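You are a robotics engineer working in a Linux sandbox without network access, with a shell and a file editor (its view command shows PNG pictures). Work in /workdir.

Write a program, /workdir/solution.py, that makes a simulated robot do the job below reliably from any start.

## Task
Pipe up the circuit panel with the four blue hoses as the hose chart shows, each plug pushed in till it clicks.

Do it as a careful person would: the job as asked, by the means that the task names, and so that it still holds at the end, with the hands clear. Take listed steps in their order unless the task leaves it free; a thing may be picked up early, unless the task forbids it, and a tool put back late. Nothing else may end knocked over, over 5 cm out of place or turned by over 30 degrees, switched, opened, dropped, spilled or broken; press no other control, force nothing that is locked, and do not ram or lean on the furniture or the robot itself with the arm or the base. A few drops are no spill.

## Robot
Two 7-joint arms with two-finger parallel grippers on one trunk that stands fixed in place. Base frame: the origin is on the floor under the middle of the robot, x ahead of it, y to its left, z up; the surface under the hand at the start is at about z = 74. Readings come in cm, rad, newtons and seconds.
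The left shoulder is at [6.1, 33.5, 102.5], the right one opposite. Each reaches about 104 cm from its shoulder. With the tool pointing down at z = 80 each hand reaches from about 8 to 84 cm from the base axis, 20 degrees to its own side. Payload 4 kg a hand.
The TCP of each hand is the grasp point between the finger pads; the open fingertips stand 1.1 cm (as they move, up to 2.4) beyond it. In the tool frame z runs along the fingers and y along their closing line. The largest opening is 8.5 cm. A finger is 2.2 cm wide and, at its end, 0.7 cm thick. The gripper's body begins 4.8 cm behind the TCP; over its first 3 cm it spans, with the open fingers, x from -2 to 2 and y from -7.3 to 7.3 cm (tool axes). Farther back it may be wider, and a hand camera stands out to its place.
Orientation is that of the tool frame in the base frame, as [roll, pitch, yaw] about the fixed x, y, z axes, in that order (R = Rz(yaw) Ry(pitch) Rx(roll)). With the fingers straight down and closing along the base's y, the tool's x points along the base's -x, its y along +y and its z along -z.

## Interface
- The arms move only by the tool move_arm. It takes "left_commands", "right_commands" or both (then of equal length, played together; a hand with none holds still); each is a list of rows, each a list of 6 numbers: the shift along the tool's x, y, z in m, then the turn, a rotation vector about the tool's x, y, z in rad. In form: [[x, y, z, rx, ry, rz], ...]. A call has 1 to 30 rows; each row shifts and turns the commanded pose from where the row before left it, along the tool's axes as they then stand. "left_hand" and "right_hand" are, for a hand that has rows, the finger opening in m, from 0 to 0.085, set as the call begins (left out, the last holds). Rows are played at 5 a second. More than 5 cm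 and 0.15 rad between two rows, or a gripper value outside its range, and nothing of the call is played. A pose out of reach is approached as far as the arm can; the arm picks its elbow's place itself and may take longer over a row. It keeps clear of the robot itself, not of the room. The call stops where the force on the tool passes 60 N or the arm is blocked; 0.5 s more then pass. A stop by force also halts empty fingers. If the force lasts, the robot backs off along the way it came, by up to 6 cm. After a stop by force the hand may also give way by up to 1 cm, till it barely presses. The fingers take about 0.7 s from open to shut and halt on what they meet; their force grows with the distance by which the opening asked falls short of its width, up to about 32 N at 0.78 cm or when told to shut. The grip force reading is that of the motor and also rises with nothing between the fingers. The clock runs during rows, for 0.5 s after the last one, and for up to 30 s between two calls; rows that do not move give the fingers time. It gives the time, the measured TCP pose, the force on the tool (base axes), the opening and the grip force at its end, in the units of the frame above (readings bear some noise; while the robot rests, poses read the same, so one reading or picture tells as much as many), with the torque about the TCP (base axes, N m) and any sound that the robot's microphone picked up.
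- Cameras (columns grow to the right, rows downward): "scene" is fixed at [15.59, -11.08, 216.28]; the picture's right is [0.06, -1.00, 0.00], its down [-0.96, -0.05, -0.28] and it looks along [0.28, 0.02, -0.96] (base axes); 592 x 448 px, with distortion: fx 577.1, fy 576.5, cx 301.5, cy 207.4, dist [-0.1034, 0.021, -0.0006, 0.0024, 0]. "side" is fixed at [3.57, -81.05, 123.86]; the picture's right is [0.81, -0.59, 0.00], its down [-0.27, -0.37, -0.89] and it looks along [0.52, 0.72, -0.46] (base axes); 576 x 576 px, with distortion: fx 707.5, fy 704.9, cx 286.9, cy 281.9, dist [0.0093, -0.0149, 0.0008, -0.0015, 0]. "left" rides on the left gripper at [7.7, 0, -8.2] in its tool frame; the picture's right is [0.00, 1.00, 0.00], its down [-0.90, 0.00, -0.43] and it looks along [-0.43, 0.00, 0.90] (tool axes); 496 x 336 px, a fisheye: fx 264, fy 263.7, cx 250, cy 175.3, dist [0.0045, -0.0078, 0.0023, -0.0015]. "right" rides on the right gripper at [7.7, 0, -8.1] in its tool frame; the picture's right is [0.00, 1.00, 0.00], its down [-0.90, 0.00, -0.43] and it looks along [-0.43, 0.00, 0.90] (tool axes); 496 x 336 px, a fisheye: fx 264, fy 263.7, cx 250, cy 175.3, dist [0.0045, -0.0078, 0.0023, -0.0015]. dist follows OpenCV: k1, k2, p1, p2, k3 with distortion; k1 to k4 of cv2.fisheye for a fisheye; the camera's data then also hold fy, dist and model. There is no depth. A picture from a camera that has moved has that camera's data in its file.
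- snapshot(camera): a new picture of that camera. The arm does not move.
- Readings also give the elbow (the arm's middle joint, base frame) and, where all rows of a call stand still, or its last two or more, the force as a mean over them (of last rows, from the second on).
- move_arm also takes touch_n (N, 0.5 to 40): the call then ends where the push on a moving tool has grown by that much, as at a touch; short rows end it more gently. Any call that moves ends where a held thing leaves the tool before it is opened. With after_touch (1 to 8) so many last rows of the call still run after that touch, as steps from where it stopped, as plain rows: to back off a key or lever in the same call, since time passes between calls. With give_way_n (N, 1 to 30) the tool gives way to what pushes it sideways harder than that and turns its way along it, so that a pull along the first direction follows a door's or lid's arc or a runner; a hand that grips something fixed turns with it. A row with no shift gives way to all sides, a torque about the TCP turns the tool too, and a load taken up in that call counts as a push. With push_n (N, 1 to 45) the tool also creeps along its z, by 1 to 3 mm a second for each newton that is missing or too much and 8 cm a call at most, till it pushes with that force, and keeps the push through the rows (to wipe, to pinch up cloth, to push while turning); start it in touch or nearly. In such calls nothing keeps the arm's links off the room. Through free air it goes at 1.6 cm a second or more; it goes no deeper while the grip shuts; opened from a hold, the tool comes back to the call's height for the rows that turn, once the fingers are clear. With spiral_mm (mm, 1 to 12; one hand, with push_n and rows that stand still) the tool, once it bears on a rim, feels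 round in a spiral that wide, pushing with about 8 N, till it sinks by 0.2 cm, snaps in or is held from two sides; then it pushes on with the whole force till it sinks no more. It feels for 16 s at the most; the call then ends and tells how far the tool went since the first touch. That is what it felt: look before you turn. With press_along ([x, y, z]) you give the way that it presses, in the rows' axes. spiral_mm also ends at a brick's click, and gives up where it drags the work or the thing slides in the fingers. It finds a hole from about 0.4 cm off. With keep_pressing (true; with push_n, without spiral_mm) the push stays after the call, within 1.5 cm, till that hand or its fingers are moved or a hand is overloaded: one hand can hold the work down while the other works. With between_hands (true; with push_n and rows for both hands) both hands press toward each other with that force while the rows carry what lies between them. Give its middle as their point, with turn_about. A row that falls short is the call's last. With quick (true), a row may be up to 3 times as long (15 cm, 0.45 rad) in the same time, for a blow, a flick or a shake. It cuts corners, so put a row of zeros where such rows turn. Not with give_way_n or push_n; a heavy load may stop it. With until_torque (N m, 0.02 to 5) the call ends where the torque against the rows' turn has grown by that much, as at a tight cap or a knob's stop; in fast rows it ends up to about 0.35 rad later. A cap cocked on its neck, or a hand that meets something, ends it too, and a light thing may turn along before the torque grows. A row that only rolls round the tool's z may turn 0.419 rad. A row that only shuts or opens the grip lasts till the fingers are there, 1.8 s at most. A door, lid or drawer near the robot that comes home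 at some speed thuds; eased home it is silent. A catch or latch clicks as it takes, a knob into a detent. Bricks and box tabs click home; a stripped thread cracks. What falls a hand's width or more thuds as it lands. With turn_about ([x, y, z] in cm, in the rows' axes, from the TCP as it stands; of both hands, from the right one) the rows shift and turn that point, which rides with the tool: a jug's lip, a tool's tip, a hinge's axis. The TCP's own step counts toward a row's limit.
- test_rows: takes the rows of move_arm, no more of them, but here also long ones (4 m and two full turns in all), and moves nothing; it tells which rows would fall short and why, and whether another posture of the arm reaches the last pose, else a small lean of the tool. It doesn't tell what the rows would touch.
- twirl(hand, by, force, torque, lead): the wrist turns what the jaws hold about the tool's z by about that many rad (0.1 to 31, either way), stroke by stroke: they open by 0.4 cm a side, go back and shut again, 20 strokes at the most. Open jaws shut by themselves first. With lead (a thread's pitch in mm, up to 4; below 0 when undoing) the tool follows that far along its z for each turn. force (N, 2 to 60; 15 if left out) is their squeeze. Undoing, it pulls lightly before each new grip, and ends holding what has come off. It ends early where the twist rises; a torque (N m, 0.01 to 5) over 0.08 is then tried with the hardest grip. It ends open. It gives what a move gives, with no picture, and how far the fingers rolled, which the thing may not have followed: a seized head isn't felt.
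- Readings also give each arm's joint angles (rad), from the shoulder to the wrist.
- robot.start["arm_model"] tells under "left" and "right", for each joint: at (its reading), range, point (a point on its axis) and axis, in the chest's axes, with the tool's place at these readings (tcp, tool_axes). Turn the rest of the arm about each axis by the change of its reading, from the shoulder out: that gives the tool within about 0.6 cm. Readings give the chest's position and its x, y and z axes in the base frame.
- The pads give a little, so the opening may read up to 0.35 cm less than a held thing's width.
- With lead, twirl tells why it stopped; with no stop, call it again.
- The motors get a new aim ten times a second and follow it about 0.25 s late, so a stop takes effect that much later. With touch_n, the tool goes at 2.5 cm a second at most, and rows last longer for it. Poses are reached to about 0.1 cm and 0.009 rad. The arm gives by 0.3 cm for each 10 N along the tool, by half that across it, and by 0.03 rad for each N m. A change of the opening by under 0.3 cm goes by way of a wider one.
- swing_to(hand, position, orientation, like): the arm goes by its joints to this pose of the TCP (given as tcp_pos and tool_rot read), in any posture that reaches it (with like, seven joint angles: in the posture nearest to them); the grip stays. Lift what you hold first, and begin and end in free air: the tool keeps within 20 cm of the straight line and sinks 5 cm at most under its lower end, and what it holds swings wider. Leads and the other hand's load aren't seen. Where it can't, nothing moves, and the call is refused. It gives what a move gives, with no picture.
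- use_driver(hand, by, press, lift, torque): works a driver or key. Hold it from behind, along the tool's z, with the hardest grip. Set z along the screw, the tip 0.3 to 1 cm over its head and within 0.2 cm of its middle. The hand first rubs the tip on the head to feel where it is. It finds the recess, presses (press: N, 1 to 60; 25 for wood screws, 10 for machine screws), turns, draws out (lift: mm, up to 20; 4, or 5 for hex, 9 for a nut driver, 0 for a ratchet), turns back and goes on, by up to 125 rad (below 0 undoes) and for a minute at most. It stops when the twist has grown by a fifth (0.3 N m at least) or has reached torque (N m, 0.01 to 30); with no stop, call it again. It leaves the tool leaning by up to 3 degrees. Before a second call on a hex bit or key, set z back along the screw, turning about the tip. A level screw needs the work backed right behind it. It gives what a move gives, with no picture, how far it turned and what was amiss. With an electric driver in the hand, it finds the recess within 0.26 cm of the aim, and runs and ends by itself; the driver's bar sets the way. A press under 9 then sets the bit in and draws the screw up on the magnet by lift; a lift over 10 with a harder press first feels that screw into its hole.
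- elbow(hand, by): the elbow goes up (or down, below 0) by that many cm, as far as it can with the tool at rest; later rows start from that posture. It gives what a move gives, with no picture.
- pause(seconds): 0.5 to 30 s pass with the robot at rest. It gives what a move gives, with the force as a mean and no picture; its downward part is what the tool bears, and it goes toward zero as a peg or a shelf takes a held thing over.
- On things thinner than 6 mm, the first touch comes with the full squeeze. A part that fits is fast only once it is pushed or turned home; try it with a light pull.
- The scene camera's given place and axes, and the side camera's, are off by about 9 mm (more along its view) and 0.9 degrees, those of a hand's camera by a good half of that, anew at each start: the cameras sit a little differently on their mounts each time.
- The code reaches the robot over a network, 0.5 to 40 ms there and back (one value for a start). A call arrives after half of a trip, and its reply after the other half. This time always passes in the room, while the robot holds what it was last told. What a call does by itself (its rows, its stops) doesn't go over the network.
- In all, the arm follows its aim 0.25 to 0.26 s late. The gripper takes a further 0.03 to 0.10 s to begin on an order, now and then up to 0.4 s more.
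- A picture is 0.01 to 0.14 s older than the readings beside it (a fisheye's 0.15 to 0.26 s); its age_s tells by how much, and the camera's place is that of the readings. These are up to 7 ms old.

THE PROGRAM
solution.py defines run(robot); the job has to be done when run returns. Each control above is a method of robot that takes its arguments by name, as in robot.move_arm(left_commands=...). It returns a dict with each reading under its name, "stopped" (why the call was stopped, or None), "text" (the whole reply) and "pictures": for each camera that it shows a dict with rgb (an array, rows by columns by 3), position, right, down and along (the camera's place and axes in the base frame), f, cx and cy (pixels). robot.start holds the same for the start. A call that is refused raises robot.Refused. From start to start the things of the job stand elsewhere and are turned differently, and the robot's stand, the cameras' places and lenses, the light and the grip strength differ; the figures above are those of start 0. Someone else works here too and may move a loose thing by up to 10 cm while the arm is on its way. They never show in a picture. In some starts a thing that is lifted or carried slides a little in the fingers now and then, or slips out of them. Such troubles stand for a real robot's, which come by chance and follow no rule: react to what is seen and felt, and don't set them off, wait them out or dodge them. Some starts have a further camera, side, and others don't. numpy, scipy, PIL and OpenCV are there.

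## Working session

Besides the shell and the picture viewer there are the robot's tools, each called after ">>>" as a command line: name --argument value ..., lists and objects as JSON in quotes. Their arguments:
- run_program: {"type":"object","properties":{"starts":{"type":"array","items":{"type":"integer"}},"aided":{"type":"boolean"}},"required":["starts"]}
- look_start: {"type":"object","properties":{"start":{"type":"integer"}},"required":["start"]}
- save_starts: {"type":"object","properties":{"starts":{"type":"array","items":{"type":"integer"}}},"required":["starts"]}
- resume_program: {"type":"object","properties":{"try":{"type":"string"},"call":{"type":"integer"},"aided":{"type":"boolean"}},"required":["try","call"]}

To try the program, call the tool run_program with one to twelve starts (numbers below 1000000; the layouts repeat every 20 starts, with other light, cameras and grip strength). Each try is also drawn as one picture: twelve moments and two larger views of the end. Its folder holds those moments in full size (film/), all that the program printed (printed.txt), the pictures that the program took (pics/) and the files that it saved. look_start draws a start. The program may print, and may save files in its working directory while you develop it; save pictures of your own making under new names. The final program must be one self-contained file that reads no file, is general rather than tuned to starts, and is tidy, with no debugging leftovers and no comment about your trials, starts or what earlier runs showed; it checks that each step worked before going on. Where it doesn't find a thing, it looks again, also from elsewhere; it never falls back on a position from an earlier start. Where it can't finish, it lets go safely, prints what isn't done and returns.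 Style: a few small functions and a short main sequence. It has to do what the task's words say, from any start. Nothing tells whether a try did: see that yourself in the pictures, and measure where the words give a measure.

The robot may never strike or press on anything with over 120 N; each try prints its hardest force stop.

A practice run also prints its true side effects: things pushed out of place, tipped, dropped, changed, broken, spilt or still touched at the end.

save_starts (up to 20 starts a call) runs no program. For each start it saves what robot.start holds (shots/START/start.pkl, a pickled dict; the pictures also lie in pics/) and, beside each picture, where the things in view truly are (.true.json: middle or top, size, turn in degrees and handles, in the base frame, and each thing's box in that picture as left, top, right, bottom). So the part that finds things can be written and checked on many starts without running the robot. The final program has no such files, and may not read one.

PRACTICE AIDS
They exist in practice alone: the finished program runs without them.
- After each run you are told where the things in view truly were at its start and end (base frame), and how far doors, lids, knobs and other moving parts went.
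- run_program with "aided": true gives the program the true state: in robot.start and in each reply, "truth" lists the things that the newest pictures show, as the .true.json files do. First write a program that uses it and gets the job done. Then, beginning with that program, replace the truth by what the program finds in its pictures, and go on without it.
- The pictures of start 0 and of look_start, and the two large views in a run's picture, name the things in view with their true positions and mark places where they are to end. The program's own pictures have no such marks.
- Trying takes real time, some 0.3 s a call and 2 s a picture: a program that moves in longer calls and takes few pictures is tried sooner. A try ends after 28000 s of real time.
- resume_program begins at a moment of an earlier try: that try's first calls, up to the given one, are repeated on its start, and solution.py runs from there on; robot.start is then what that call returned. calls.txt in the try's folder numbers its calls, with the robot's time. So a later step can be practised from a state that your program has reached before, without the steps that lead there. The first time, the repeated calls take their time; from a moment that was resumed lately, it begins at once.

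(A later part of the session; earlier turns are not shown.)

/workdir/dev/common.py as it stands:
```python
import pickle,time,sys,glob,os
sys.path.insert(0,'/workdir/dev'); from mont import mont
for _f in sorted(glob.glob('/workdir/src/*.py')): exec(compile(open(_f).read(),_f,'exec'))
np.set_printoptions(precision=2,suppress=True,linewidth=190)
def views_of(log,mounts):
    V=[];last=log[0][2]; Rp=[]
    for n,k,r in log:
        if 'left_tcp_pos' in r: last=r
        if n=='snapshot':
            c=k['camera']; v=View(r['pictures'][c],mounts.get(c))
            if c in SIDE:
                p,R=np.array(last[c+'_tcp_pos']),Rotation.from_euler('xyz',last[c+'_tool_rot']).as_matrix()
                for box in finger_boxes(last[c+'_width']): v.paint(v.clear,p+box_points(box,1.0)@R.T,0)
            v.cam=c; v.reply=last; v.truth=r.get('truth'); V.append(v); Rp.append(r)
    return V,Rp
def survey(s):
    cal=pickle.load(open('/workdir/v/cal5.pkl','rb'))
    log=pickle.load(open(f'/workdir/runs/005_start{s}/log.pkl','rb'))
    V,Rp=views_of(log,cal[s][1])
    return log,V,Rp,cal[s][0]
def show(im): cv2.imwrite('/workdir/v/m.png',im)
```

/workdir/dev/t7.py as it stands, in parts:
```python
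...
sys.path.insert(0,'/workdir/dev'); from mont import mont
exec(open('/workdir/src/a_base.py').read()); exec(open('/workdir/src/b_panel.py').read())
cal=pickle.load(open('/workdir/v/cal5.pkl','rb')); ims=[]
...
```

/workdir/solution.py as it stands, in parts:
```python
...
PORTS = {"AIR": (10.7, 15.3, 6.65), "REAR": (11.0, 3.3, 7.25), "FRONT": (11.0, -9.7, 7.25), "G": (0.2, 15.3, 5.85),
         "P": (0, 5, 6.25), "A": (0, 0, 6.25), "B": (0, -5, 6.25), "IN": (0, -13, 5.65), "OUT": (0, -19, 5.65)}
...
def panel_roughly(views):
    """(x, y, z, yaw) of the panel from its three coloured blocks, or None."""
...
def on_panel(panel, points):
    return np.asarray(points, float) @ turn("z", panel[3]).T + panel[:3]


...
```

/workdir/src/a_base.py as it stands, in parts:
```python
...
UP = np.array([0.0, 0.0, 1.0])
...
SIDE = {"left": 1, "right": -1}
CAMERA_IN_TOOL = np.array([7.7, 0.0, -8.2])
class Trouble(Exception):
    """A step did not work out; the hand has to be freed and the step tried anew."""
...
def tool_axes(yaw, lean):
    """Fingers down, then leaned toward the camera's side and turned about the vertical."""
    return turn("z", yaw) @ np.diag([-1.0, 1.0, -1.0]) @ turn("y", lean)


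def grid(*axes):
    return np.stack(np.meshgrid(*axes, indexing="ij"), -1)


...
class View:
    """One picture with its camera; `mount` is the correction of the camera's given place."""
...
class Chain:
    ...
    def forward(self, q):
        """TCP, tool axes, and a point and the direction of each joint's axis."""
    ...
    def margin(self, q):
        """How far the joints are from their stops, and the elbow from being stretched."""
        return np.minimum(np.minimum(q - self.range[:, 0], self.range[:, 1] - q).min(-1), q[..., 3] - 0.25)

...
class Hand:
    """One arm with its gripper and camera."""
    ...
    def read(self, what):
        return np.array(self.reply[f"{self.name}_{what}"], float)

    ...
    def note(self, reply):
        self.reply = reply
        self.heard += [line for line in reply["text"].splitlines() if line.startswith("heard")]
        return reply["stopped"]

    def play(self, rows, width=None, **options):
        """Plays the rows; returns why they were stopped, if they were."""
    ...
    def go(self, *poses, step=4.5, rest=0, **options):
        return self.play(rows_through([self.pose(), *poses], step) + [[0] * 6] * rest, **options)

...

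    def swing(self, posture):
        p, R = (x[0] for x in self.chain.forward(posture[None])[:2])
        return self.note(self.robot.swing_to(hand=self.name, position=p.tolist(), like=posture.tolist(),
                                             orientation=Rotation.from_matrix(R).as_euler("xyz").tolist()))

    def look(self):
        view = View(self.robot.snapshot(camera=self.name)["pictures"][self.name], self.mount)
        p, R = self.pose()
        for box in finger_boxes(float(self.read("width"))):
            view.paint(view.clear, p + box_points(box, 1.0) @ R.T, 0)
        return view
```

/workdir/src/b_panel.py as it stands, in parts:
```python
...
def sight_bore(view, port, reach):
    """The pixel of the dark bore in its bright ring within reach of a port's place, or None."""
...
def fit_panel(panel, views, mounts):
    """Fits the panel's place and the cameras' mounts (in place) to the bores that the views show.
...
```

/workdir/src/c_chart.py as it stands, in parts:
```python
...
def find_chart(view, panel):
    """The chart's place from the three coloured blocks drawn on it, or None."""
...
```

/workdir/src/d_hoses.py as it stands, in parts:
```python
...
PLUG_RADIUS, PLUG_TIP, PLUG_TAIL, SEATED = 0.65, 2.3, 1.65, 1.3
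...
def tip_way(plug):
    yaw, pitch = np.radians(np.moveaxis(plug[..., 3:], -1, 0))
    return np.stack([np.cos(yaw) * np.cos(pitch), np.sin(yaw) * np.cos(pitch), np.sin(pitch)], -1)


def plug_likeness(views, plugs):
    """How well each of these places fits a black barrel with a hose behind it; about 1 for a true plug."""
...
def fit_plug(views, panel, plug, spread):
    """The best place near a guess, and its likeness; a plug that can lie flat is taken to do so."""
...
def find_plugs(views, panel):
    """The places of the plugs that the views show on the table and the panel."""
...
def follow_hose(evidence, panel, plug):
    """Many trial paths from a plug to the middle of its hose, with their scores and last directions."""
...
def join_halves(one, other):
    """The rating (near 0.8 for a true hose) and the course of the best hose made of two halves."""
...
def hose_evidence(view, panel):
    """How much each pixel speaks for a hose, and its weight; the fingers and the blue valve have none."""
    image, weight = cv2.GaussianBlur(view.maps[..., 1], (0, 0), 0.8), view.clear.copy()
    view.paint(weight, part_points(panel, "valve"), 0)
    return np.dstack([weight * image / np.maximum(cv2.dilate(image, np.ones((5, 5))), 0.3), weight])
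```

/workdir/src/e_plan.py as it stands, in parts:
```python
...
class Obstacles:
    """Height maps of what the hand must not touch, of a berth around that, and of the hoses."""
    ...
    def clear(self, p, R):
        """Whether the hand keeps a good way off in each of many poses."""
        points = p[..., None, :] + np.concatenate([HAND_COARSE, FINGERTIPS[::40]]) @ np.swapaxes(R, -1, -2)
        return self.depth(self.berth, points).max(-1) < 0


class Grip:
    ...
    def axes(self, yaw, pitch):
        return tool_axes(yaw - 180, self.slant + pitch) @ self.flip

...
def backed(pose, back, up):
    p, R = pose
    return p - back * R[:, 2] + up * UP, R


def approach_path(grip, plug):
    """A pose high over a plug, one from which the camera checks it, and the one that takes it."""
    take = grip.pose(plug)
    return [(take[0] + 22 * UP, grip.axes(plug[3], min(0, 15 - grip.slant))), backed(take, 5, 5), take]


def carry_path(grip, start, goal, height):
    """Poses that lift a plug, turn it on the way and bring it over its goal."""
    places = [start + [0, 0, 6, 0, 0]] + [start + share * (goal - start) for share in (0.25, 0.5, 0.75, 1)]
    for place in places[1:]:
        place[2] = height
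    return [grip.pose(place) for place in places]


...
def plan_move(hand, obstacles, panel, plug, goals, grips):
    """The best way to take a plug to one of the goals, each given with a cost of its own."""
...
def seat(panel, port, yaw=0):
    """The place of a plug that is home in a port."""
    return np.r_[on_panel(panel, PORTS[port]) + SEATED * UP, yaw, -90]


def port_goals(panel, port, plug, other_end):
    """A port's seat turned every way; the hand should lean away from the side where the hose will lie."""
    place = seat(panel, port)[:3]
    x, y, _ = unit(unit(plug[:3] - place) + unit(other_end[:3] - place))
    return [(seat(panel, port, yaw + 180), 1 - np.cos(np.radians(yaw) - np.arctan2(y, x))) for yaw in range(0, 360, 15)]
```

```bash
cd /workdir && cat >> src/d_hoses.py <<'EOF'


def pair_up(views, panel, ends):
    """Which of these plugs belong together: a list of (one index, the other, the hose's course)."""
    evidence = [(view, hose_evidence(view, panel)) for view in views]
    halves = [follow_hose(evidence, panel, end) for end in ends]
    joined = {}
    for i, j in itertools.combinations(range(len(ends)), 2):
        rating, course = join_halves(halves[i], halves[j])
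        folded = np.linalg.norm((ends[i] - ends[j])[:3]) < 7 and tip_way(ends[i]) @ tip_way(ends[j]) > 0.7 and ends[i][4] > -80
        joined[i, j] = rating - 0.55 + 0.05 * folded, course
    trace("ratings", {k: round(float(v[0]), 2) for k, v in joined.items() if v[0] > -0.05})  #D

    def best(left):
        if len(left) < 2:
            return 0, []
        options = [best(left[1:])]
        for j in left[1:]:
            gain, course = joined[left[0], j]
            if gain > 0:
                rest = best([k for k in left[1:] if k != j])
                options.append((rest[0] + gain, rest[1] + [(left[0], j, course)]))
        return max(options, key=lambda option: option[0])

    return best(list(range(len(ends))))[1]
EOF
cat > src/f_act.py <<'EOF'


# ---------------------------------------------------------------- looking

def swing_to_any(hand, poses):
    """Swings to the handiest of these poses; False if none is in reach."""
    now = hand.read("joint angles")
    postures = np.concatenate([hand.chain.postures(p, R, now) for p, R in poses])
    cost = np.abs(postures - now).max(1) + 0.5 * np.abs(postures[:, 2]) + 8 * np.maximum(0.35 - hand.chain.margin(postures), 0)
    return any(hand.swing(posture) for posture in postures[np.argsort(cost)[:3]])


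def park(hand):
    swing_to_any(hand, [(np.array([34, 52 * hand.side, 108]), tool_axes(35 * hand.side + yaw, 0)) for yaw in (0, 90, 180, 270)])


def look_from(hand, panel, eye, target, yaws=(0, 180)):
    """A picture of a target from as near to a place as the arm gets (both in panel axes, y toward the hand's side)."""
    eye, target = on_panel(panel, np.array([eye, target]) * [1, hand.side, 1])
    for share in (0, 0.15, 0.3, 0.5, 0.8):
        place = eye + share * (np.array([42, 25 * hand.side, 110]) - eye)
        aim = Rotation.align_vectors(target - place, -UP)[0].as_matrix()
        if swing_to_any(hand, [(place - R @ CAMERA_IN_TOOL, R) for R in (aim @ tool_axes(yaw * hand.side, 13) for yaw in yaws)]):
            return hand.look()
    raise Trouble(f"the {hand.name} arm finds no place to look from")


class Job:
    """What is known of the panel, the chart and the work done."""

    def __init__(self, robot):
        self.robot, self.hands = robot, [Hand(robot, name) for name in SIDE]
        self.panel = self.chart = self.pairs = None
        self.seated, self.panel_views = set(), []

    def use(self, hand):
        """Gets the other arm out of the way, and measures the panel with this hand's camera if that is still to do."""
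        for other in self.hands:
            if other is not hand and other.pose()[0][1] * other.side < 45:
                park(other)
        if not hand.mount.any():
            self.measure_panel(hand)

    def find_panel(self):
        views = [View(self.robot.start["pictures"][name]) for name in ("scene", *SIDE)]
        for hand in (*self.hands, None):
            self.panel = panel_roughly(views)
            if self.panel is not None or hand is None:
                break
            park(hand)
            views = [View(self.robot.snapshot(camera="scene")["pictures"]["scene"]), hand.look()]
        if self.panel is None:
            raise Trouble("the panel is not to be seen")

    def measure_panel(self, hand):
        """Looks at the ports from all round; that gives their places and how the hand's camera sits."""
        for height in (27, 22, 32):
            hand.mount[:] = 0
            self.panel_views += [look_from(hand, self.panel, (x, y, height), (5, 0, 5), [yaw])
                                 for x, y, yaw in ((3, 0, 0), (5, -10, 60), (-8, 3, 120), (10, 6, 180))]
            hands = [other for other in self.hands if other is hand or other.mount.any()]
            self.panel, bores = fit_panel(self.panel, self.panel_views, [other.mount for other in hands])
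            trace("panel", self.panel, bores, hand.mount)  #D
            if bores.min() >= 14:
                return
        raise Trouble("the ports are not seen well enough")

    def read_chart(self, hand):
        for eye in ((-2, 5, 32), (4, -8, 30), (4, 18, 30), None):
            if eye is None:
                park(hand)
                view = View(self.robot.snapshot(camera="scene")["pictures"]["scene"])
            else:
                view = look_from(hand, self.panel, eye, (32, 0, 14))
            self.chart = find_chart(view, self.panel)
            self.pairs = None if self.chart is None else read_chart(view, self.chart)
            trace("chart", self.chart, self.pairs)  #D
            if self.pairs:
                return
        raise Trouble("the chart cannot be read")

    def survey(self, hand):
        """Views of the hand's side, the loose plugs there, and the hoses as (end, end, course); an end is a plug or a port."""
        if hand.read("width") < 8:
            hand.rest(width=8.5)
        views = [look_from(hand, self.panel, eye, (2, 22, 0)) for eye in ((0, 8, 40), (-12, 28, 40), (9, 34, 36))]
        self.seated -= {port for port in self.seated
                        if any(sight_bore(view, on_panel(self.panel, PORTS[port]), 0.2) is not None for view in views)}
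        ports = sorted(self.seated)
        seats = [seat(self.panel, port) for port in ports]
        plugs = [plug for plug in find_plugs(views, self.panel) if (plug[1] - self.panel[1]) * hand.side > -24
                 and all(np.linalg.norm((plug - home)[:3] * [1, 1, 0.5]) > 1.6 for home in seats)]
        names = [*range(len(plugs)), *ports]
        hoses = [(names[i], names[j], course) for i, j, course in pair_up(views, self.panel, plugs + seats)]
        trace("survey", hand.name, ports, [hose[:2] for hose in hoses], *plugs, keep=dict(plugs=plugs, hoses=hoses, panel=self.panel, chart=self.chart, seated=ports, mounts={h.name: h.mount.copy() for h in self.hands}))  #D
        return Sight(views, plugs, seats, hoses)


Sight = collections.namedtuple("Sight", "views plugs seats hoses")


# ---------------------------------------------------------------- handling a plug

def holds_plug(hand):
    return 1.0 < hand.read("width") < 1.5


def take(hand, panel, plan, views):
    """Grips the plug; returns where its middle is in tool axes."""
    if not hand.swing(plan.posture):
        raise Trouble("the arm does not get over the plug")
    hand.go(approach_path(plan.grip, plan.plug)[1], width=OPENING, rest=1)
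    view = hand.look()
    plug, _ = fit_plug([view, *views], panel, plan.plug, 0.15)
    likeness = plug_likeness([view], plug[None])[0]
    trace("check", plug - plan.plug, likeness, keep=dict(plug=plug))  #D
    if likeness < 0.5:
        raise Trouble("the plug is no longer where it was")
    pose = plan.grip.pose(plug)
    hand.go(backed(pose, 0, 1.8), step=2.5, rest=1)
    hand.go(pose, step=0.45, touch_n=8)
    trace("down", hand.pose()[0] - pose[0], hand.reply["stopped"], hand.read("ft_force"))  #D
    if hand.pose()[0][2] > pose[0][2] + 0.35:
        raise Trouble("something lies under the fingers")
    hand.rest(width=0)
    p, R = hand.pose()
    trace("shut", hand.read("width"), hand.read("ft_force"), (plug[:3] - p) @ R - plan.grip.middle)  #D
    if not holds_plug(hand):
        raise Trouble("the fingers did not close on the plug alone")
    return (plug[:3] - p) @ R * [1, 0, 1]


def carry(hand, panel, plan, middle):
    """Brings the held plug over its goal; returns the tool's pose for the plug to be there."""
    R = plan.grip.axes(*plan.goal[3:])
    pose = plan.goal[:3] - R @ middle, R
    path = carry_path(plan.grip, plan.plug, plan.goal, panel[2] + CARRY_HEIGHT)
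    hand.look()  #D
    stopped = hand.go(*path, backed(pose, 0, 3.5), step=3, rest=1)
    hand.look()  #D
    trace("carried", stopped, hand.read("width"), hand.read("ft_force"), hand.pose()[0] - backed(pose, 0, 3.5)[0], hand.read("joint angles"), keep=dict(middle=middle, tip_way=plan.grip.tip_way))  #D
    if stopped or not holds_plug(hand):
        raise Trouble("the plug was lost or caught on the way")
    return pose


def push_home(hand, grip, pose):
    """Feels for the bore and pushes the plug in until it clicks."""
    hand.go(backed(pose, 0, 1.5), step=0.7, rest=1)
    hand.heard.clear()
    began = hand.reply["time_s"]  #D
    stopped = hand.play([[0] * 6] * 2, push_n=20, spiral_mm=6, press_along=grip.tip_way.tolist())
    miss = hand.pose()[0] - pose[0]
    trace("pushed", miss, hand.heard, round(hand.reply["time_s"] - began, 1), hand.read("width"), hand.read("ft_force"), stopped)  #D
    hand.look()  #D
    if not any("snap" in sound for sound in hand.heard):
        raise Trouble("the plug did not click")


def let_go(hand, back):
    hand.rest(width=OPENING)
    pose = hand.pose()
    hand.go(backed(pose, back, 1), backed(pose, 1.5 * back, 12), backed(pose, 1.5 * back, 18), step=2.5)


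def put_down(hand, pose):
    hand.go(backed(pose, 0, 1.5), rest=1)
    hand.go(pose, step=0.45, touch_n=5)
    let_go(hand, 0)


def recover(hand, panel, plan):
    """Frees the hand; a plug that it still holds goes back to where it lay."""
    pose = hand.pose()
    if plan and holds_plug(hand) and pose[0][2] > plan.plug[2] + 4:
        path = carry_path(plan.grip, plan.plug, plan.goal, panel[2] + CARRY_HEIGHT)
        hand.go(backed(pose, 0, 3), *path[::-1], step=3)
        put_down(hand, plan.grip.pose(plan.plug))
    elif pose[0][2] < panel[2] + 22:
        let_go(hand, 0)
EOF
cat > src/g_main.py <<'EOF'


# ---------------------------------------------------------------- choosing what to do

def obstacles_for(job, sight, index):
    others = [plug for k, plug in enumerate(sight.plugs) if k != index]
    return Obstacles(job.panel, job.chart, others + sight.seats, [course for _, _, course in sight.hoses])


def dragging(job, plug, port):
    """How far a plug is pulled along when the other end of its hose goes to a port."""
    return max(0, np.linalg.norm((plug - seat(job.panel, port))[:2]) - 34)


def choose_plug(job, hand, sight, pair):
    """The plug to take next, the place of its hose's other end, and the plan and port to plug it into."""
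    @functools.cache
    def plan(index, other, port):
        plug = sight.plugs[index]
        other = seat(job.panel, other) if other in PORTS else sight.plugs[other]
        return plan_move(hand, obstacles_for(job, sight, index), job.panel, plug, port_goals(job.panel, port, plug, other), SLANTED)

    choices = []
    for a, b in [hose[:2] for hose in sight.hoses] + [hose[1::-1] for hose in sight.hoses]:
        for first, second in (pair, pair[::-1]):
            if a not in PORTS and b == second:
                choices.append((0, a, b, first))
            elif a not in PORTS and b not in PORTS and not job.seated & set(pair):
                cost = min(plan(a, b, first).cost, 5) + 0.8 * min(plan(b, a, second).cost, 5)
                choices.append((cost + 0.3 * dragging(job, sight.plugs[b], first), a, b, first))
    if not choices:
        raise Trouble(f"no plug for {' - '.join(pair)} is in sight")
    _, a, b, port = min(choices, key=lambda choice: choice[0])
    trace("choices", [(round(float(c[0]), 1), *c[1:]) for c in sorted(choices, key=lambda choice: choice[0])[:4]])  #D
    return a, b, plan(a, b, port), port


def plan_laying_out(job, hand, sight, index, other):
    """A plan to lay an awkward plug on a free part of the table, turned so that it is easy to take."""
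    plug, obstacles, goals = sight.plugs[index], obstacles_for(job, sight, index), []
    anchor = seat(job.panel, other) if other in PORTS else sight.plugs[other]
    for x, y, yaw in grid(np.arange(-15, 7, 3), np.arange(0, 43, 3), [-20, 0, 20]).reshape(-1, 3):
        goal = np.r_[on_panel(job.panel, (x, y * hand.side, PLUG_RADIUS)), 180 + yaw * hand.side, 0]
        span, shift = (np.linalg.norm((goal - place)[:2]) for place in (anchor, plug))
        if span < 30 and shift > 3:
            cost = min(obstacles.cost(*grip.pose(goal)) + dislike for grip, dislike in SLANTED.items())
            goals.append((goal, 2 * cost + 0.04 * shift + 0.1 * max(0, span - 22) + abs(yaw) / 100))
    return plan_move(hand, obstacles, job.panel, plug, sorted(goals, key=lambda goal: goal[1])[:12], UPRIGHT)


def work_on(job, hand, pair, patience):
    """One step for a pair of ports: plugs one plug in, or lays it out better first."""
    plan = None
    try:
        job.use(hand)
        sight = job.survey(hand)
        index, other, plan, port = choose_plug(job, hand, sight, pair)
        trace("plan", index, port, plan.cost, *([] if plan.grip is None else [plan.goal[3] % 360 - 180, plan.grip.slant, plan.grip.flip[0, 0] < 0, plan.posture]))  #D
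        if plan.cost > 3 + patience:
            plan, port = plan_laying_out(job, hand, sight, index, other), None
            trace("lay out", plan.cost, plan.goal)  #D
        if plan.cost == np.inf:
            raise Trouble("the plug cannot be taken where it lies")
        pose = carry(hand, job.panel, plan, take(hand, job.panel, plan, sight.views))
        if port is None:
            put_down(hand, pose)
        else:
            push_home(hand, plan.grip, pose)
            job.seated.add(port)
            let_go(hand, 6)
    except Trouble as trouble:
        trace("TROUBLE", trouble)  #D
        recover(hand, job.panel, plan)


def run(robot):
    job = Job(robot)
    job.find_panel()
    job.use(job.hands[0])
    job.read_chart(job.hands[0])
    pairs = sorted(job.pairs, key=lambda pair: -sum(PORTS[port][1] for port in pair))
    for hand, pair in zip(np.repeat(job.hands, 2), (pairs[0], pairs[1], pairs[3], pairs[2])):
        for attempt in range(6):
            if not job.seated >= set(pair):
                work_on(job, hand, pair, attempt)
    job.survey(job.hands[1])  #D
    for hand in job.hands:
        park(hand)
    print("seated", sorted(job.seated))
EOF
python - <<'EOF'
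s=open('/workdir/src/a_base.py').read()
a=s.index('    def swing(self'); b=s.index('    def look(self')
s=s[:a]+'''    def swing(self, posture):
        """Goes to a posture by the joints; returns whether it got there."""
        p, R = (x[0] for x in self.chain.forward(posture[None])[:2])
        try:
            return not self.note(self.robot.swing_to(hand=self.name, position=p.tolist(), like=posture.tolist(),
                                                     orientation=Rotation.from_matrix(R).as_euler("xyz").tolist()))
        except self.robot.Refused:
            return False

'''+s[b:]
open('/workdir/src/a_base.py','w').write(s)
EOF
cat > dev/hook.py <<'EOF'


# ---- dev hook
import pickle as _pk, time as _tm, traceback as _tb
_LOG=[]; _T0=_tm.time(); _NOW=[0]
def trace(*a,keep=None):
    with open('trace.txt','a') as f: print(f'#{len(_LOG)-1} t={_NOW[0]:.0f} r={_tm.time()-_T0:.0f}',*[np.round(x,2) if isinstance(x,(float,np.floating)) else x for x in a],file=f)
    if keep is not None: _KEPT.append((len(_LOG)-1,a[0],keep))
_KEPT=[]
class _Rec:
    def __init__(s, robot):
        s._r=robot; s.start=robot.start; s.Refused=robot.Refused; _LOG.append(('start',{},robot.start))
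    def __getattr__(s,name):
        f=getattr(s._r,name)
        def call(**k):
            try: r=f(**k)
            except s.Refused as e:
                _LOG.append((name,k,{'refused':str(e)})); trace(name,'REFUSED',str(e)[:200]); raise
            _LOG.append((name,k,r)); _NOW[0]=r.get('time_s',_NOW[0])
            extra=[l for l in r['text'].splitlines() if l.startswith(('heard','the '))]
            if (r.get('stopped') or extra) and 'spiral_mm' not in k: trace('   >',name,(r.get('stopped') or '')[:160],extra)
            return r
        return call
_run=run
def run(robot):
    np.set_printoptions(precision=2,suppress=True,linewidth=200)
    try: _run(_Rec(robot))
    except Exception:
        trace(_tb.format_exc()); raise
    finally:
        print('sim',round(_NOW[0]),'real',round(_tm.time()-_T0),'cpu',round(_tm.process_time()))
        _pk.dump(_LOG,open('log.pkl','wb')); _pk.dump(_KEPT,open('kept.pkl','wb'))
EOF
cat > dev/build.py <<'EOF'
import sys,glob,re
src=''.join(open(f).read() for f in sorted(glob.glob('/workdir/src/*.py')))
if sys.argv[1:]==['final']:
    src=''.join(l for l in src.splitlines(True) if not l.rstrip().endswith('#D'))
else:
    for f in sys.argv[1:]: src+=open(f).read()
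    src+=open('/workdir/dev/hook.py').read()
open('/workdir/solution.py','w').write(src); compile(src,'solution.py','exec'); print(len(src.splitlines()),'lines')
EOF
echo 'def trace(*a,keep=None): print(*a)' >> dev/common.py
python dev/build.py
```

```text
973 lines
```

>>> run_program --starts '[0,1,9,16]' --aided true

```text
start 0: the program ran to its end; ended at 770 s after 339 calls; force stops 0; side effects: none; picture: runs/006_start0/film.png
truly, at the start (base frame, cm): air hose middle [53.7, 35.9, 74.3]; hose plug middle [40.6, 34.7, 74.6], turned -74.0 degrees; hose plug middle [41.9, 30.0, 74.6], turned -74.0 degrees; air hose middle [50.2, 23.9, 74.3]; hose plug middle [37.1, 23.1, 74.6], turned -76.0 degrees; hose plug middle [38.3, 18.5, 74.6], turned -76.0 degrees; air hose middle [61.3, -35.7, 74.3]; hose plug middle [48.2, -36.5, 74.6], turned -76.0 degrees; hose plug middle [49.4, -41.1, 74.6], turned -76.0 degrees; air hose middle [48.2, -42.4, 74.3]; hose plug middle [35.2, -40.8, 74.6], turned -50.0 degrees; hose plug middle [38.2, -44.5, 74.6], turned -50.0 degrees; hose chart middle [83.8, -10.6, 87.3], turned -81.0 degrees
truly, at the end (base frame, cm): air hose middle [57.7, -1.3, 81.8]; hose plug middle [47.1, -1.8, 81.0], turned -44.0 degrees; hose plug middle [57.8, 8.5, 81.4], turned -23.0 degrees; air hose middle [58.0, -5.4, 82.9]; hose plug middle [47.1, -6.8, 81.0], turned -46.0 degrees; hose plug middle [58.1, -3.5, 82.0], turned -7.0 degrees; air hose middle [54.5, -30.4, 78.4]; hose plug middle [47.1, -19.8, 80.4], turned -137.0 degrees; hose plug middle [48.1, -46.8, 74.6], turned -8.0 degrees; air hose middle [49.1, -15.3, 83.4]; hose plug middle [47.1, -25.8, 80.4], turned -179.0 degrees; hose plug middle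 [58.1, -16.5, 82.0], turned 174.0 degrees
seated ['A', 'AIR', 'FRONT', 'IN', 'OUT', 'P', 'REAR']
sim 770 real 1031 cpu 67

start 1: the program ran to its end; ended at 587 s after 226 calls; force stops 0; side effects: none; picture: runs/006_start1/film.png
truly, at the start (base frame, cm): air hose middle [54.1, 24.1, 74.4]; hose plug middle [44.8, 33.5, 74.7], turned -124.0 degrees; hose plug middle [42.0, 29.2, 74.7], turned -119.0 degrees; air hose middle [45.7, 28.4, 74.7]; hose plug middle [33.5, 26.3, 74.6], turned 95.0 degrees; hose plug middle [34.4, 21.8, 74.6], turned 120.0 degrees; air hose middle [41.5, -37.9, 74.3]; hose plug middle [30.3, -30.7, 74.6], turned -113.0 degrees; hose plug middle [28.8, -35.4, 74.6], turned -113.0 degrees; air hose middle [54.0, -41.9, 74.4]; hose plug middle [41.4, -46.2, 74.7], turned -66.0 degrees; hose plug middle [44.0, -50.3, 74.6], turned -59.0 degrees; hose chart middle [77.4, -16.8, 87.3], turned -106.0 degrees
truly, at the end (base frame, cm): air hose middle [47.6, 8.3, 78.4]; hose plug middle [40.4, 18.0, 74.7], turned 32.0 degrees; hose plug middle [37.8, 15.7, 75.1], turned 44.0 degrees; air hose middle [49.5, 3.1, 82.6]; hose plug middle [42.1, -1.8, 81.0], turned 158.0 degrees; hose plug middle [52.8, 8.6, 81.5], turned 127.0 degrees; air hose middle [48.8, -16.2, 88.9]; hose plug middle [42.1, -11.8, 81.0], turned 125.0 degrees; hose plug middle [42.1, -19.8, 80.4], turned -176.0 degrees; air hose middle [52.7, -26.4, 84.2]; hose plug middle [42.1, -25.8, 80.4], turned -165.0 degrees; hose plug middle [53.1, -16.5, 82.0], turned -86.0 degrees
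seated ['AIR', 'B', 'FRONT', 'IN', 'OUT', 'P']
sim 588 real 767 cpu 65

start 9: the program ran to its end; ended at 712 s after 291 calls; force stops 0; side effects: none; picture: runs/006_start9/film.png
truly, at the start (base frame, cm): air hose middle [49.2, 50.2, 74.3]; hose plug middle [37.0, 55.4, 74.6], turned -105.0 degrees; hose plug middle [36.7, 52.1, 74.7], turned -109.0 degrees; air hose middle [47.1, 46.6, 74.3]; hose plug middle [34.1, 45.6, 74.6], turned -74.0 degrees; hose plug middle [35.0, 41.6, 74.6], turned -79.0 degrees; air hose middle [53.3, -25.0, 74.3]; hose plug middle [43.4, -16.4, 74.6], turned -120.0 degrees; hose plug middle [41.0, -20.5, 74.6], turned -120.0 degrees; air hose middle [42.7, -13.5, 75.2]; hose plug middle [30.4, -17.9, 74.6], turned -56.0 degrees; hose plug middle [33.1, -21.9, 74.6], turned -56.0 degrees; hose chart middle [78.7, 6.2, 87.3], turned -92.0 degrees
truly, at the end (base frame, cm): air hose middle [43.7, 29.0, 80.3]; hose plug middle [42.1, 13.2, 81.0], turned -27.0 degrees; hose plug middle [35.6, 46.6, 74.7], turned 9.0 degrees; air hose middle [43.6, 31.0, 79.4]; hose plug middle [33.5, 46.9, 74.6], turned -143.0 degrees; hose plug middle [42.1, 18.2, 81.0], turned -30.0 degrees; air hose middle [49.8, 3.7, 87.4]; hose plug middle [42.1, 0.3, 80.4], turned -130.0 degrees; hose plug middle [42.1, 8.2, 81.0], turned -22.0 degrees; air hose middle [44.4, 5.6, 83.1]; hose plug middle [53.1, 3.5, 82.0], turned -52.0 degrees; hose plug middle [42.1, -5.7, 80.4], turned -143.0 degrees; orange t-shirt middle [50.2, -65.9, 78.0]; shirt basket middle [50.0, -65.5, 76.5], turned -90.0 degrees
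seated ['A', 'B', 'FRONT', 'IN', 'OUT', 'P']
sim 712 real 928 cpu 78

start 16: the program ran to its end; ended at 793 s after 313 calls; force stops 0; side effects: none; picture: runs/006_start16/film.png
truly, at the start (base frame, cm): air hose middle [55.0, 35.4, 74.3]; hose plug middle [41.9, 37.2, 74.6], turned -87.0 degrees; hose plug middle [42.2, 32.4, 74.6], turned -87.0 degrees; air hose middle [44.8, 26.3, 74.3]; hose plug middle [32.0, 29.1, 74.6], turned -91.0 degrees; hose plug middle [31.9, 24.3, 74.6], turned -91.0 degrees; air hose middle [42.3, -20.5, 76.1]; hose plug middle [30.1, -23.7, 74.6], turned -62.0 degrees; hose plug middle [32.4, -27.9, 74.6], turned -62.0 degrees; air hose middle [53.2, -38.2, 74.3]; hose plug middle [40.6, -41.8, 74.6], turned -64.0 degrees; hose plug middle [42.7, -46.1, 74.6], turned -64.0 degrees; hose chart middle [79.5, -11.8, 87.3], turned -97.0 degrees
truly, at the end (base frame, cm): air hose middle [51.8, 4.8, 85.1]; hose plug middle [52.8, 13.5, 81.4], turned -16.0 degrees; hose plug middle [42.1, 3.2, 81.0], turned 23.0 degrees; air hose middle [46.1, 10.2, 81.1]; hose plug middle [42.1, -1.8, 81.0], turned -47.0 degrees; hose plug middle [35.2, 19.6, 74.9], turned 10.0 degrees; air hose middle [40.3, -10.5, 80.3]; hose plug middle [28.6, -21.8, 74.9], turned 120.0 degrees; hose plug middle [42.0, -6.7, 81.1], turned 68.0 degrees; air hose middle [44.2, -10.0, 83.3]; hose plug middle [53.1, -11.5, 82.0], turned -38.0 degrees; hose plug middle [42.1, -20.8, 80.4], turned -170.0 degrees; orange t-shirt middle [50.2, -80.9, 78.0]
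seated ['A', 'AIR', 'B', 'FRONT', 'OUT', 'P']
sim 793 real 1112 cpu 80
```

```bash
cd /workdir; cut -c1-260 runs/006_start0/trace.txt
```

```text
#6 t=10 r=12 swing_to REFUSED it found no way there; nothing moved
#10 t=25 r=28 panel [47.07 -6.76 73.97  0.19] [32] [-0.03 -0.02  0.68 -0.01  0.01 -0.01]
#12 t=32 r=35 chart [ 74.27 -12.2    9.4 ] [('REAR', 'A'), ('AIR', 'P'), ('B', 'IN'), ('FRONT', 'OUT')]
#18 t=53 r=60 ratings {(0, 2): 0.37, (1, 3): 0.37}
#18 t=53 r=60 survey left [] [(1, 3), (0, 2)] [ 37.45  23.21  74.62 194.68   0.  ] [ 42.24  30.15  74.62 195.96   0.  ] [ 38.62  18.56  74.62 195.21   0.  ] [ 40.92  34.72  74.62 196.62   0.  ]
#18 t=53 r=64 choices [(2.2, 3, 1, 'P'), (2.2, 3, 1, 'AIR'), (2.2, 1, 3, 'AIR'), (2.7, 0, 2, 'P')]
#18 t=53 r=64 plan 3 P 1.2 45.0 38 True [-0.09  0.37  0.02  1.64 -0.05  1.4  -0.17]
#21 t=61 r=71 check [0.04 0.04 0.   0.23 0.  ] 1.05
#23 t=64 r=74 down [ 0.09  0.01 -0.02] None [0.6 0.  1.5]
#24 t=65 r=75 shut 1.34 [0.9 0.6 0.9] [-0.1  -0.01  0.07]
#27 t=70 r=91 carried None 1.34 [ 0.8 -0.2  0. ] [0.06 0.11 0.01] [ 1.4   0.99  0.43  1.35  0.53  1.21 -2.15]
#29 t=77 r=100 pushed [ 0.05 -0.08 -0.56] ['heard: snap'] 4.7 1.31 [-0.2  0.1  0.1] stopped in row 2 (left hand): it sank and bears again, or is held from two sides; the commanded pose is now the measured one
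#39 t=99 r=128 ratings {(0, 1): 0.28, (0, 2): 0.07, (0, 3): 0.23, (1, 2): 0.36, (1, 3): 0.13, (2, 3): 0.22}
#39 t=99 r=128 survey left ['P'] [(1, 2), (0, 'P')] [ 41.93  25.98  74.62 116.41   0.  ] [ 37.46  23.12  74.62 193.52   0.  ] [ 38.63  18.57  74.62 194.44   0.  ]
#39 t=99 r=128 choices [(0.0, 0, 'P', 'AIR')]
#39 t=99 r=128 plan 0 AIR 4.94 -120.0 45 False [ 0.29  0.35 -0.09  1.67  0.21  1.33 -2.49]
#39 t=99 r=128 lay out 3.48 [ 32.01  11.18  74.62 200.     0.  ]
#42 t=106 r=135 check [ 0.02 -0.03  0.    0.62  0.  ] 1.15
#44 t=109 r=138 down [-0.08 -0.01  0.03] None [ 1.  -0.2  0.6]
#45 t=110 r=140 shut 1.19 [-0.1  0.4  0.8] [ 0.02 -0.07  0.03]
#48 t=115 r=156 carried None 1.19 [0.3 0.3 0.2] [ 0.05 -0.1  -0.04] [ 0.49  0.53 -0.27  2.18  0.3   0.47 -1.35]
#59 t=138 r=185 ratings {(0, 1): 0.37, (2, 3): 0.23}
#59 t=138 r=185 survey left ['P'] [(2, 'P'), (0, 1)] [ 37.45  23.19  74.62 193.13   0.  ] [ 38.61  18.57  74.62 194.64   0.  ] [ 32.07  11.11  74.62 195.66   0.  ]
#59 t=138 r=185 choices [(0.0, 2, 'P', 'AIR')]
#59 t=138 r=186 plan 2 AIR 2.15 -45.0 45 False [-0.34  0.74 -1.46  1.73  0.49  1.39  1.65]
#62 t=147 r=194 check [-0.05  0.08  0.   -2.77  0.  ] 1.21
#64 t=150 r=196 down [ 0.04 -0.08 -0.02] None [-0.1 -0.2  0.4]
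#65 t=151 r=197 shut 1.21 [0.1 1.  0.6] [0.02 0.08 0.01]
#68 t=156 r=213 carried None 1.21 [-0.9  0.1 -0.5] [-0.08  0.09 -0.09] [-0.57  1.2  -1.4   2.13  2.08  0.73  2.  ]
#70 t=161 r=225 pushed [ 0.03  0.02 -0.21] ['heard: snap'] 4.0 1.21 [ 0.6 -0.8 -0.4] stopped in row 2 (left hand): it sank and bears again, or is held from two sides; the commanded pose is now the measured one
#80 t=191 r=257 ratings {(0, 1): 0.36, (2, 3): 0.17}
#80 t=191 r=257 survey left ['AIR', 'P'] [('AIR', 'P'), (0, 1)] [ 37.44  23.19  74.62 193.57   0.  ] [ 38.62  18.56  74.62 194.33   0.  ]
#80 t=191 r=259 choices [(5.4, 0, 1, 'A'), (5.4, 1, 0, 'A'), (6.1, 1, 0, 'REAR'), (6.1, 0, 1, 'REAR')]
#80 t=191 r=259 plan 0 A 1.35 45.0 38 True [ 0.38  0.31  0.26  1.73 -0.17  1.36 -0.31]
#83 t=198 r=266 check [ 0.02  0.03  0.   -0.76  0.  ] 1.09
#85 t=201 r=268 down [-0.03  0.06  0.12] None [-0.3  0.7  0.5]
#86 t=202 r=270 shut 1.27 [ 1.3  0.5 -0.7] [0.09 0.07 0.07]
#89 t=207 r=282 carried None 1.32 [-0.8  0.1 -0.2] [-0.19  0.01 -0.2 ] [ 1.55  1.17  0.8   1.14  0.15  1.28 -1.89]
#91 t=212 r=294 pushed [ 0.05 -0.03 -0.26] ['heard: snap'] 4.0 1.28 [ 0.3 -0.7 -0.1] stopped in row 2 (left hand): it sank and bears again, or is held from two sides; the commanded pose is now the measured one
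#101 t=234 r=319 ratings {(0, 1): 0.22, (0, 3): 0.11, (1, 2): 0.06, (1, 3): -0.04, (2, 3): 0.16}
#101 t=234 r=319 survey left ['A', 'AIR', 'P'] [('AIR', 'P'), (0, 'A')] [ 38.64  16.7   74.62 163.77   0.  ]
#101 t=234 r=319 choices [(0.0, 0, 'A', 'REAR')]
#101 t=234 r=319 plan 0 REAR 5.49 -30.0 35 False [-0.3   0.88 -1.48  1.55  0.67  1.67  2.22]
#101 t=234 r=320 lay out 0.83 [ 35.    14.19  74.62 200.     0.  ]
#104 t=240 r=326 check [ 0.03 -0.    0.   -0.18  0.  ] 1.18
#106 t=243 r=328 down [0.03 0.11 0.04] None [ 0.5  0.1 -0.2]
#107 t=244 r=329 shut 1.19 [ 0.7 -0.2 -0.6] [0.02 0.1  0.03]
#110 t=248 r=341 carried None 1.19 [-0.2  0.9  0.1] [-0.11 -0.06 -0.03] [ 0.52  0.51 -0.08  2.17  0.1   0.45 -1.02]
#121 t=271 r=372 ratings {(0, 1): 0.21, (0, 3): 0.02, (1, 2): 0.0, (2, 3): 0.16}
#121 t=271 r=372 survey left ['A', 'AIR', 'P'] [('AIR', 'P'), (0, 'A')] [ 35.27  13.96  74.62 181.79   0.  ]
#121 t=271 r=372 choices [(0.0, 0, 'A', 'REAR')]
#121 t=271 r=372 plan 0 REAR 7.8 -60.0 35 False [-0.33  0.81 -1.47  1.65  0.57  1.53  1.9 ]
#121 t=271 r=372 lay out 0.52 [ 32.02   8.18  74.62 200.     0.  ]
#124 t=278 r=378 check [ 0.03 -0.    0.   -0.23  0.  ] 1.22
#126 t=281 r=380 down [0.05 0.05 0.08] None [ 0.2  1.  -0.7]
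#127 t=282 r=382 shut 1.26 [ 0.7  0.2 -0.4] [-0.07 -0.    0.06]
#130 t=285 r=395 carried None 1.26 [-0.7  0.1 -0.4] [ 0.09 -0.04 -0.02] [ 0.76  0.53  0.    2.12  0.01  0.49 -1.11]
#141 t=308 r=423 ratings {(0, 1): 0.21, (0, 3): 0.03, (1, 2): 0.07, (1, 3): 0.01, (2, 3): 0.16}
#141 t=308 r=423 survey left ['A', 'AIR', 'P'] [('AIR', 'P'), (0, 'A')] [ 32.12   8.4   74.62 185.76   0.  ]
#141 t=308 r=423 choices [(0.0, 0, 'A', 'REAR')]
#141 t=308 r=423 plan 0 REAR 4.78 -30.0 35 False [-0.2   0.92 -1.61  1.65  0.65  1.55  1.58]
#144 t=317 r=429 check [-0.09 -0.    0.    0.45  0.  ] 1.21
#146 t=320 r=431 down [0.06 0.01 0.08] None [-0.9 -0.4 -0.5]
#147 t=321 r=433 shut 1.21 [ 0.4 -0.3  0.4] [-0.03  0.01  0.07]
#150 t=326 r=449 carried None 1.21 [-0.7 -0.2  0.4] [-0.03 -0.06  0.02] [-0.04  1.12 -1.15  2.12  2.47  1.11  1.16]
#152 t=332 r=463 pushed [-0.02 -0.04 -0.19] ['heard: snap'] 4.1 1.21 [ 1.2 -1.5 -0.7] stopped in row 2 (left hand): it sank and bears again, or is held from two sides; the commanded pose is now the measured one
#164 t=363 r=498 panel [47.07 -6.76 73.97  0.13] [31 15] [-0.28  0.5   0.7  -0.   -0.    0.01]
#170 t=382 r=520 ratings {(0, 3): 0.33, (1, 2): 0.29, (4, 5): 0.11, (4, 6): 0.12, (4, 7): 0.13, (5, 6): 0.12, (5, 7): 0.04, (6, 7): 0.09}
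#170 t=382 r=520 survey right ['A', 'AIR', 'P', 'REAR'] [('AIR', 'P'), ('A', 'REAR'), (1, 2), (0, 3)] [ 48.64 -36.36  74.62 194.24   0.  ] [ 35.54 -40.45  74.62 219.17   0.  ] [ 38.57 -44.15  74.62 219.38   0.  ] [ 49.79 -40.99  74.62 193.08   0.  ]
#170 t=382 r=524 choices [(2.7, 1, 2, 'OUT'), (2.7, 2, 1, 'OUT'), (2.9, 2, 1, 'FRONT'), (3.0, 1, 2, 'FRONT')]
#170 t=382 r=524 plan 1 OUT 0.91 -90.0 38 True [ 0.81  0.33  1.12  1.88 -0.08  1.26  1.03]
#173 t=394 r=536 check [ 0.02 -0.02  0.   -0.91  0.  ] 1.1
#175 t=397 r=538 down [-0.02  0.04  0.02] None [-0.9 -0.4 -0.4]
#176 t=398 r=540 shut 1.31 [-1.1  0.1  0. ] [ 0.01  0.01 -0.01]
#179 t=404 r=554 carried None 1.28 [-0.2  0.6 -0.3] [-0.06  0.05 -0.11] [ 1.35  1.53  1.62  1.57 -0.64  1.42 -1.39]
#181 t=410 r=565 pushed [ 0.05 -0.01 -0.4 ] ['heard: snap'] 4.9 1.28 [-0.4 -0.8  0.2] stopped in row 2 (right hand): it sank and bears again, or is held from two sides; the commanded pose is now the measured one
#191 t=432 r=592 ratings {(0, 1): 0.34, (2, 5): 0.23, (3, 4): 0.13, (3, 6): 0.1, (3, 7): 0.1, (4, 6): 0.14, (4, 7): 0.04, (6, 7): 0.11}
#191 t=432 r=592 survey right ['A', 'AIR', 'OUT', 'P', 'REAR'] [('AIR', 'P'), ('A', 'REAR'), (2, 'OUT'), (0, 1)] [ 49.79 -41.01  74.62 193.43   0.  ] [ 48.63 -36.37  74.62 193.65   0.  ] [ 36.36 -42.63  74.62 238.33   0.  ]
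#191 t=432 r=592 choices [(0.0, 2, 'OUT', 'FRONT')]
#191 t=432 r=592 plan 2 FRONT 1.73 105.0 45 False [ 0.4   0.19  0.55  1.91  0.15  1.17 -2.05]
#194 t=445 r=602 check [-0.02 -0.01  0.   -0.28  0.  ] 1.2
#196 t=448 r=605 down [ 0.   -0.   -0.05] None [-0.8  0.2  0.7]
#197 t=449 r=606 shut 1.18 [ 0.7 -0.5  0.3] [0.05 0.01 0.02]
#200 t=454 r=620 carried None 1.18 [-0.4 -0.1  0.1] [ 0.04 -0.06 -0.01] [-0.13  0.92 -0.03  1.3  -0.72  1.33 -0.88]
#202 t=459 r=630 pushed [ 0.07 -0.12 -0.12] ['heard: snap'] 3.6 1.18 [1. 1. 2.] stopped in row 2 (right hand): it sank and bears again, or is held from two sides; the commanded pose is now the measured one
#212 t=484 r=659 ratings {(0, 1): 0.33, (2, 3): 0.15, (2, 6): 0.09, (2, 7): 0.14, (3, 6): 0.15, (3, 7): 0.05, (4, 5): 0.14, (6, 7): 0.13}
#212 t=484 r=659 survey right ['A', 'AIR', 'FRONT', 'OUT', 'P', 'REAR'] [('FRONT', 'OUT'), ('AIR', 'P'), ('A', 'REAR'), (0, 1)] [ 49.82 -40.98  74.62 193.89   0.  ] [ 48.67 -36.35  74.62 193.57   0.  ]
#212 t=484 r=660 choices [(9.0, 0, 1, 'B'), (9.0, 0, 1, 'IN'), (9.0, 1, 0, 'B'), (9.0, 1, 0, 'IN')]
#212 t=484 r=660 plan 0 B 8.07 -15.0 38 True [ 0.33  0.66  0.83  1.32 -0.31  1.56  0.71]
#212 t=484 r=661 lay out 0.39 [ 47.16 -42.76  74.62 180.     0.  ]
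#215 t=492 r=668 check [ 0.02 -0.01  0.   -0.53  0.  ] 1.19
#217 t=495 r=671 down [-0.02  0.06  0.  ] None [-0.3 -0.2 -0.3]
#218 t=496 r=672 shut 1.28 [ 0.  -0.7  0.6] [ 0.05 -0.03  0.01]
#221 t=499 r=683 carried None 1.28 [ 0.  -0.2 -0.6] [0.   0.05 0.07] [-0.22  0.61  0.02  1.92 -0.02  0.61  0.26]
#232 t=525 r=719 ratings {(0, 1): 0.27, (2, 3): 0.14, (2, 6): 0.1, (2, 7): 0.11, (3, 6): 0.14, (3, 7): 0.05, (4, 5): 0.13, (6, 7): 0.11}
#232 t=525 r=719 survey right ['A', 'AIR', 'FRONT', 'OUT', 'P', 'REAR'] [('FRONT', 'OUT'), ('AIR', 'P'), ('A', 'REAR'), (0, 1)] [ 46.94 -42.76  74.62 175.83   0.  ] [ 47.54 -36.02  74.62 158.46   0.  ]
#232 t=525 r=720 choices [(9.0, 0, 1, 'B'), (9.0, 0, 1, 'IN'), (9.0, 1, 0, 'B'), (9.0, 1, 0, 'IN')]
#232 t=525 r=720 plan 0 B 7.6 -15.0 38 True [ 0.3   0.64  0.91  1.4  -0.37  1.57  0.53]
#232 t=525 r=720 lay out 0.15 [ 50.16 -42.76  74.62 180.     0.  ]
#235 t=533 r=727 check [ 0.06 -0.    0.    0.37  0.  ] 1.2
#237 t=536 r=729 down [-0.1  -0.01 -0.02] None [-0.3  0.4  0.1]
#238 t=537 r=730 shut 1.27 [-0.1 -0.3  0.6] [ 0.09 -0.    0.01]
#241 t=541 r=740 carried None 1.27 [ 0.  -0.1 -0.2] [-0.08 -0.08  0.01] [-0.22  0.66  0.    1.82 -0.    0.67  0.22]
#252 t=566 r=769 ratings {(0, 1): 0.26, (2, 3): 0.13, (2, 6): 0.09, (2, 7): 0.1, (3, 6): 0.14, (3, 7): -0.0, (4, 5): 0.12, (4, 7): -0.02, (6, 7): 0.09}
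#252 t=566 r=769 survey right ['A', 'AIR', 'FRONT', 'OUT', 'P', 'REAR'] [('FRONT', 'OUT'), ('AIR', 'P'), ('A', 'REAR'), (0, 1)] [ 50.12 -42.76  74.62 176.04   0.  ] [ 49.11 -36.82  74.62 165.34   0.  ]
#252 t=566 r=770 choices [(9.0, 0, 1, 'B'), (9.0, 0, 1, 'IN'), (9.0, 1, 0, 'B'), (9.0, 1, 0, 'IN')]
#252 t=566 r=770 plan 0 B 7.88 -15.0 30 True [ 0.26  0.71  0.89  1.28 -0.41  1.63  0.52]
#252 t=566 r=771 lay out 0.15 [ 53.16 -42.75  74.62 180.     0.  ]
#255 t=573 r=777 check [ 0.05  0.    0.   -0.04  0.  ] 1.22
#257 t=576 r=779 down [0.06 0.01 0.09] None [0.1 0.4 0.4]
#258 t=578 r=780 shut 1.27 [ 0.5 -0.3  0.6] [-0.07  0.02  0.08]
#261 t=581 r=790 carried None 1.27 [-1.3 -0.1 -0.5] [-0.09  0.14 -0.06] [-0.19  0.7   0.02  1.71 -0.01  0.73  0.21]
#272 t=607 r=821 ratings {(0, 1): 0.31, (2, 3): 0.12, (2, 6): 0.06, (2, 7): 0.13, (3, 6): 0.12, (3, 7): 0.05, (4, 5): 0.14, (6, 7): 0.13}
#272 t=607 r=821 survey right ['A', 'AIR', 'FRONT', 'OUT', 'P', 'REAR'] [('P', 'REAR'), ('FRONT', 'OUT'), ('A', 'AIR'), (0, 1)] [ 53.13 -42.91  74.62 176.89   0.  ] [ 51.73 -37.85  74.62 170.61   0.  ]
#272 t=607 r=822 choices [(9.0, 0, 1, 'B'), (9.0, 0, 1, 'IN'), (9.0, 1, 0, 'B'), (9.0, 1, 0, 'IN')]
#272 t=607 r=822 plan 0 B 7.79 -15.0 30 True [ 0.22  0.77  0.88  1.14 -0.44  1.69  0.51]
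#272 t=607 r=822 lay out 0.19 [ 50.16 -45.76  74.62 180.     0.  ]
#275 t=615 r=829 check [ 0.04 -0.01  0.   -1.22  0.  ] 1.16
#277 t=618 r=831 down [ 0.06 -0.    0.04] None [ 0.2 -0.3  0. ]
#278 t=619 r=833 shut 1.29 [-0.2 -0.8  0.2] [-0.05  0.01  0.03]
#281 t=623 r=843 carried None 1.29 [-0.1 -0.3 -0.4] [0.02 0.06 0.04] [-0.26  0.67  0.03  1.79 -0.02  0.68  0.29]
#292 t=648 r=871 ratings {(0, 1): 0.24, (2, 3): 0.12, (2, 6): 0.12, (2, 7): 0.12, (3, 6): 0.1, (3, 7): 0.06, (4, 5): 0.11, (6, 7): 0.1}
#292 t=648 r=871 survey right ['A', 'AIR', 'FRONT', 'OUT', 'P', 'REAR'] [('P', 'REAR'), ('FRONT', 'OUT'), ('A', 'AIR'), (0, 1)] [ 51.29 -37.72  74.62 155.18   0.  ] [ 50.03 -45.71  74.62 176.66   0.  ]
#292 t=648 r=872 choices [(9.0, 0, 1, 'IN'), (9.0, 1, 0, 'B'), (9.0, 1, 0, 'IN'), (9.0, 0, 1, 'B')]
#292 t=648 r=872 plan 0 IN 6.19 -45.0 38 True [-0.25  0.61 -0.16  1.24  0.01  1.54 -0.33]
#295 t=657 r=880 check [ 0.1  -0.07  0.    0.5   0.  ] 1.11
#297 t=660 r=883 down [-0.01 -0.01  0.02] None [-0.3 -0.7  0.1]
#298 t=661 r=883 shut 1.32 [-1.  -0.2  0.6] [ 0.02 -0.01  0.02]
#301 t=666 r=898 carried None 1.29 [ 0.   0.  -0.2] [ 0.01 -0.07 -0.09] [ 1.32  0.78  0.52  2.07  0.91  0.71 -2.5 ]
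#303 t=672 r=912 pushed [-0.02 -0.02 -0.23] ['heard: snap'] 4.5 1.29 [ 0.2  0.  -0.3] stopped in row 2 (right hand): it sank and bears again, or is held from two sides; the commanded pose is now the measured one
#313 t=696 r=941 ratings {(0, 4): 0.22, (1, 2): 0.14, (1, 6): 0.07, (1, 7): 0.04, (2, 6): 0.12, (2, 7): -0.01, (3, 5): 0.08, (6, 7): 0.02}
#313 t=696 r=941 survey right ['A', 'AIR', 'FRONT', 'IN', 'OUT', 'P', 'REAR'] [('FRONT', 'OUT'), ('AIR', 'P'), ('A', 'REAR'), (0, 'IN')] [ 48.66 -46.6   74.62 250.9    0.  ]
#313 t=696 r=941 choices [(0.0, 0, 'IN', 'B')]
#313 t=696 r=942 plan 0 B 6.83 -15.0 38 True [ 0.66  0.75  1.42  1.59 -0.51  1.33  2.01]
#316 t=706 r=949 check [-0.    0.01  0.   -0.05  0.  ] 1.12
#318 t=709 r=951 down [ 0.11  0.01 -0.06] None [-0.8  1.   1.6]
#319 t=710 r=952 shut 1.27 [ 0.1 -0.8  0.4] [-0.04 -0.1   0.  ]
#322 t=716 r=966 carried None 1.27 [-0.7  0.3  0.2] [-0.08  0.06 -0.02] [ 1.78  2.    2.19  2.3  -1.63  1.41  0.11]
#324 t=730 r=981 pushed [ 0.14 -0.04  1.48] [] 12.5 1.27 [ 0.9 -0.8  0.3] None
#325 t=730 r=982 TROUBLE the plug did not click
#337 t=764 r=1027 ratings {(0, 4): 0.22, (1, 2): 0.13, (1, 6): 0.06, (1, 7): 0.11, (2, 6): 0.12, (2, 7): 0.06, (3, 5): 0.01, (6, 7): 0.09}
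#337 t=764 r=1027 survey right ['A', 'AIR', 'FRONT', 'IN', 'OUT', 'P', 'REAR'] [('FRONT', 'OUT'), ('AIR', 'P'), ('A', 'REAR'), (0, 'IN')] [ 48.15 -46.34  74.62 261.91   0.  ]
```

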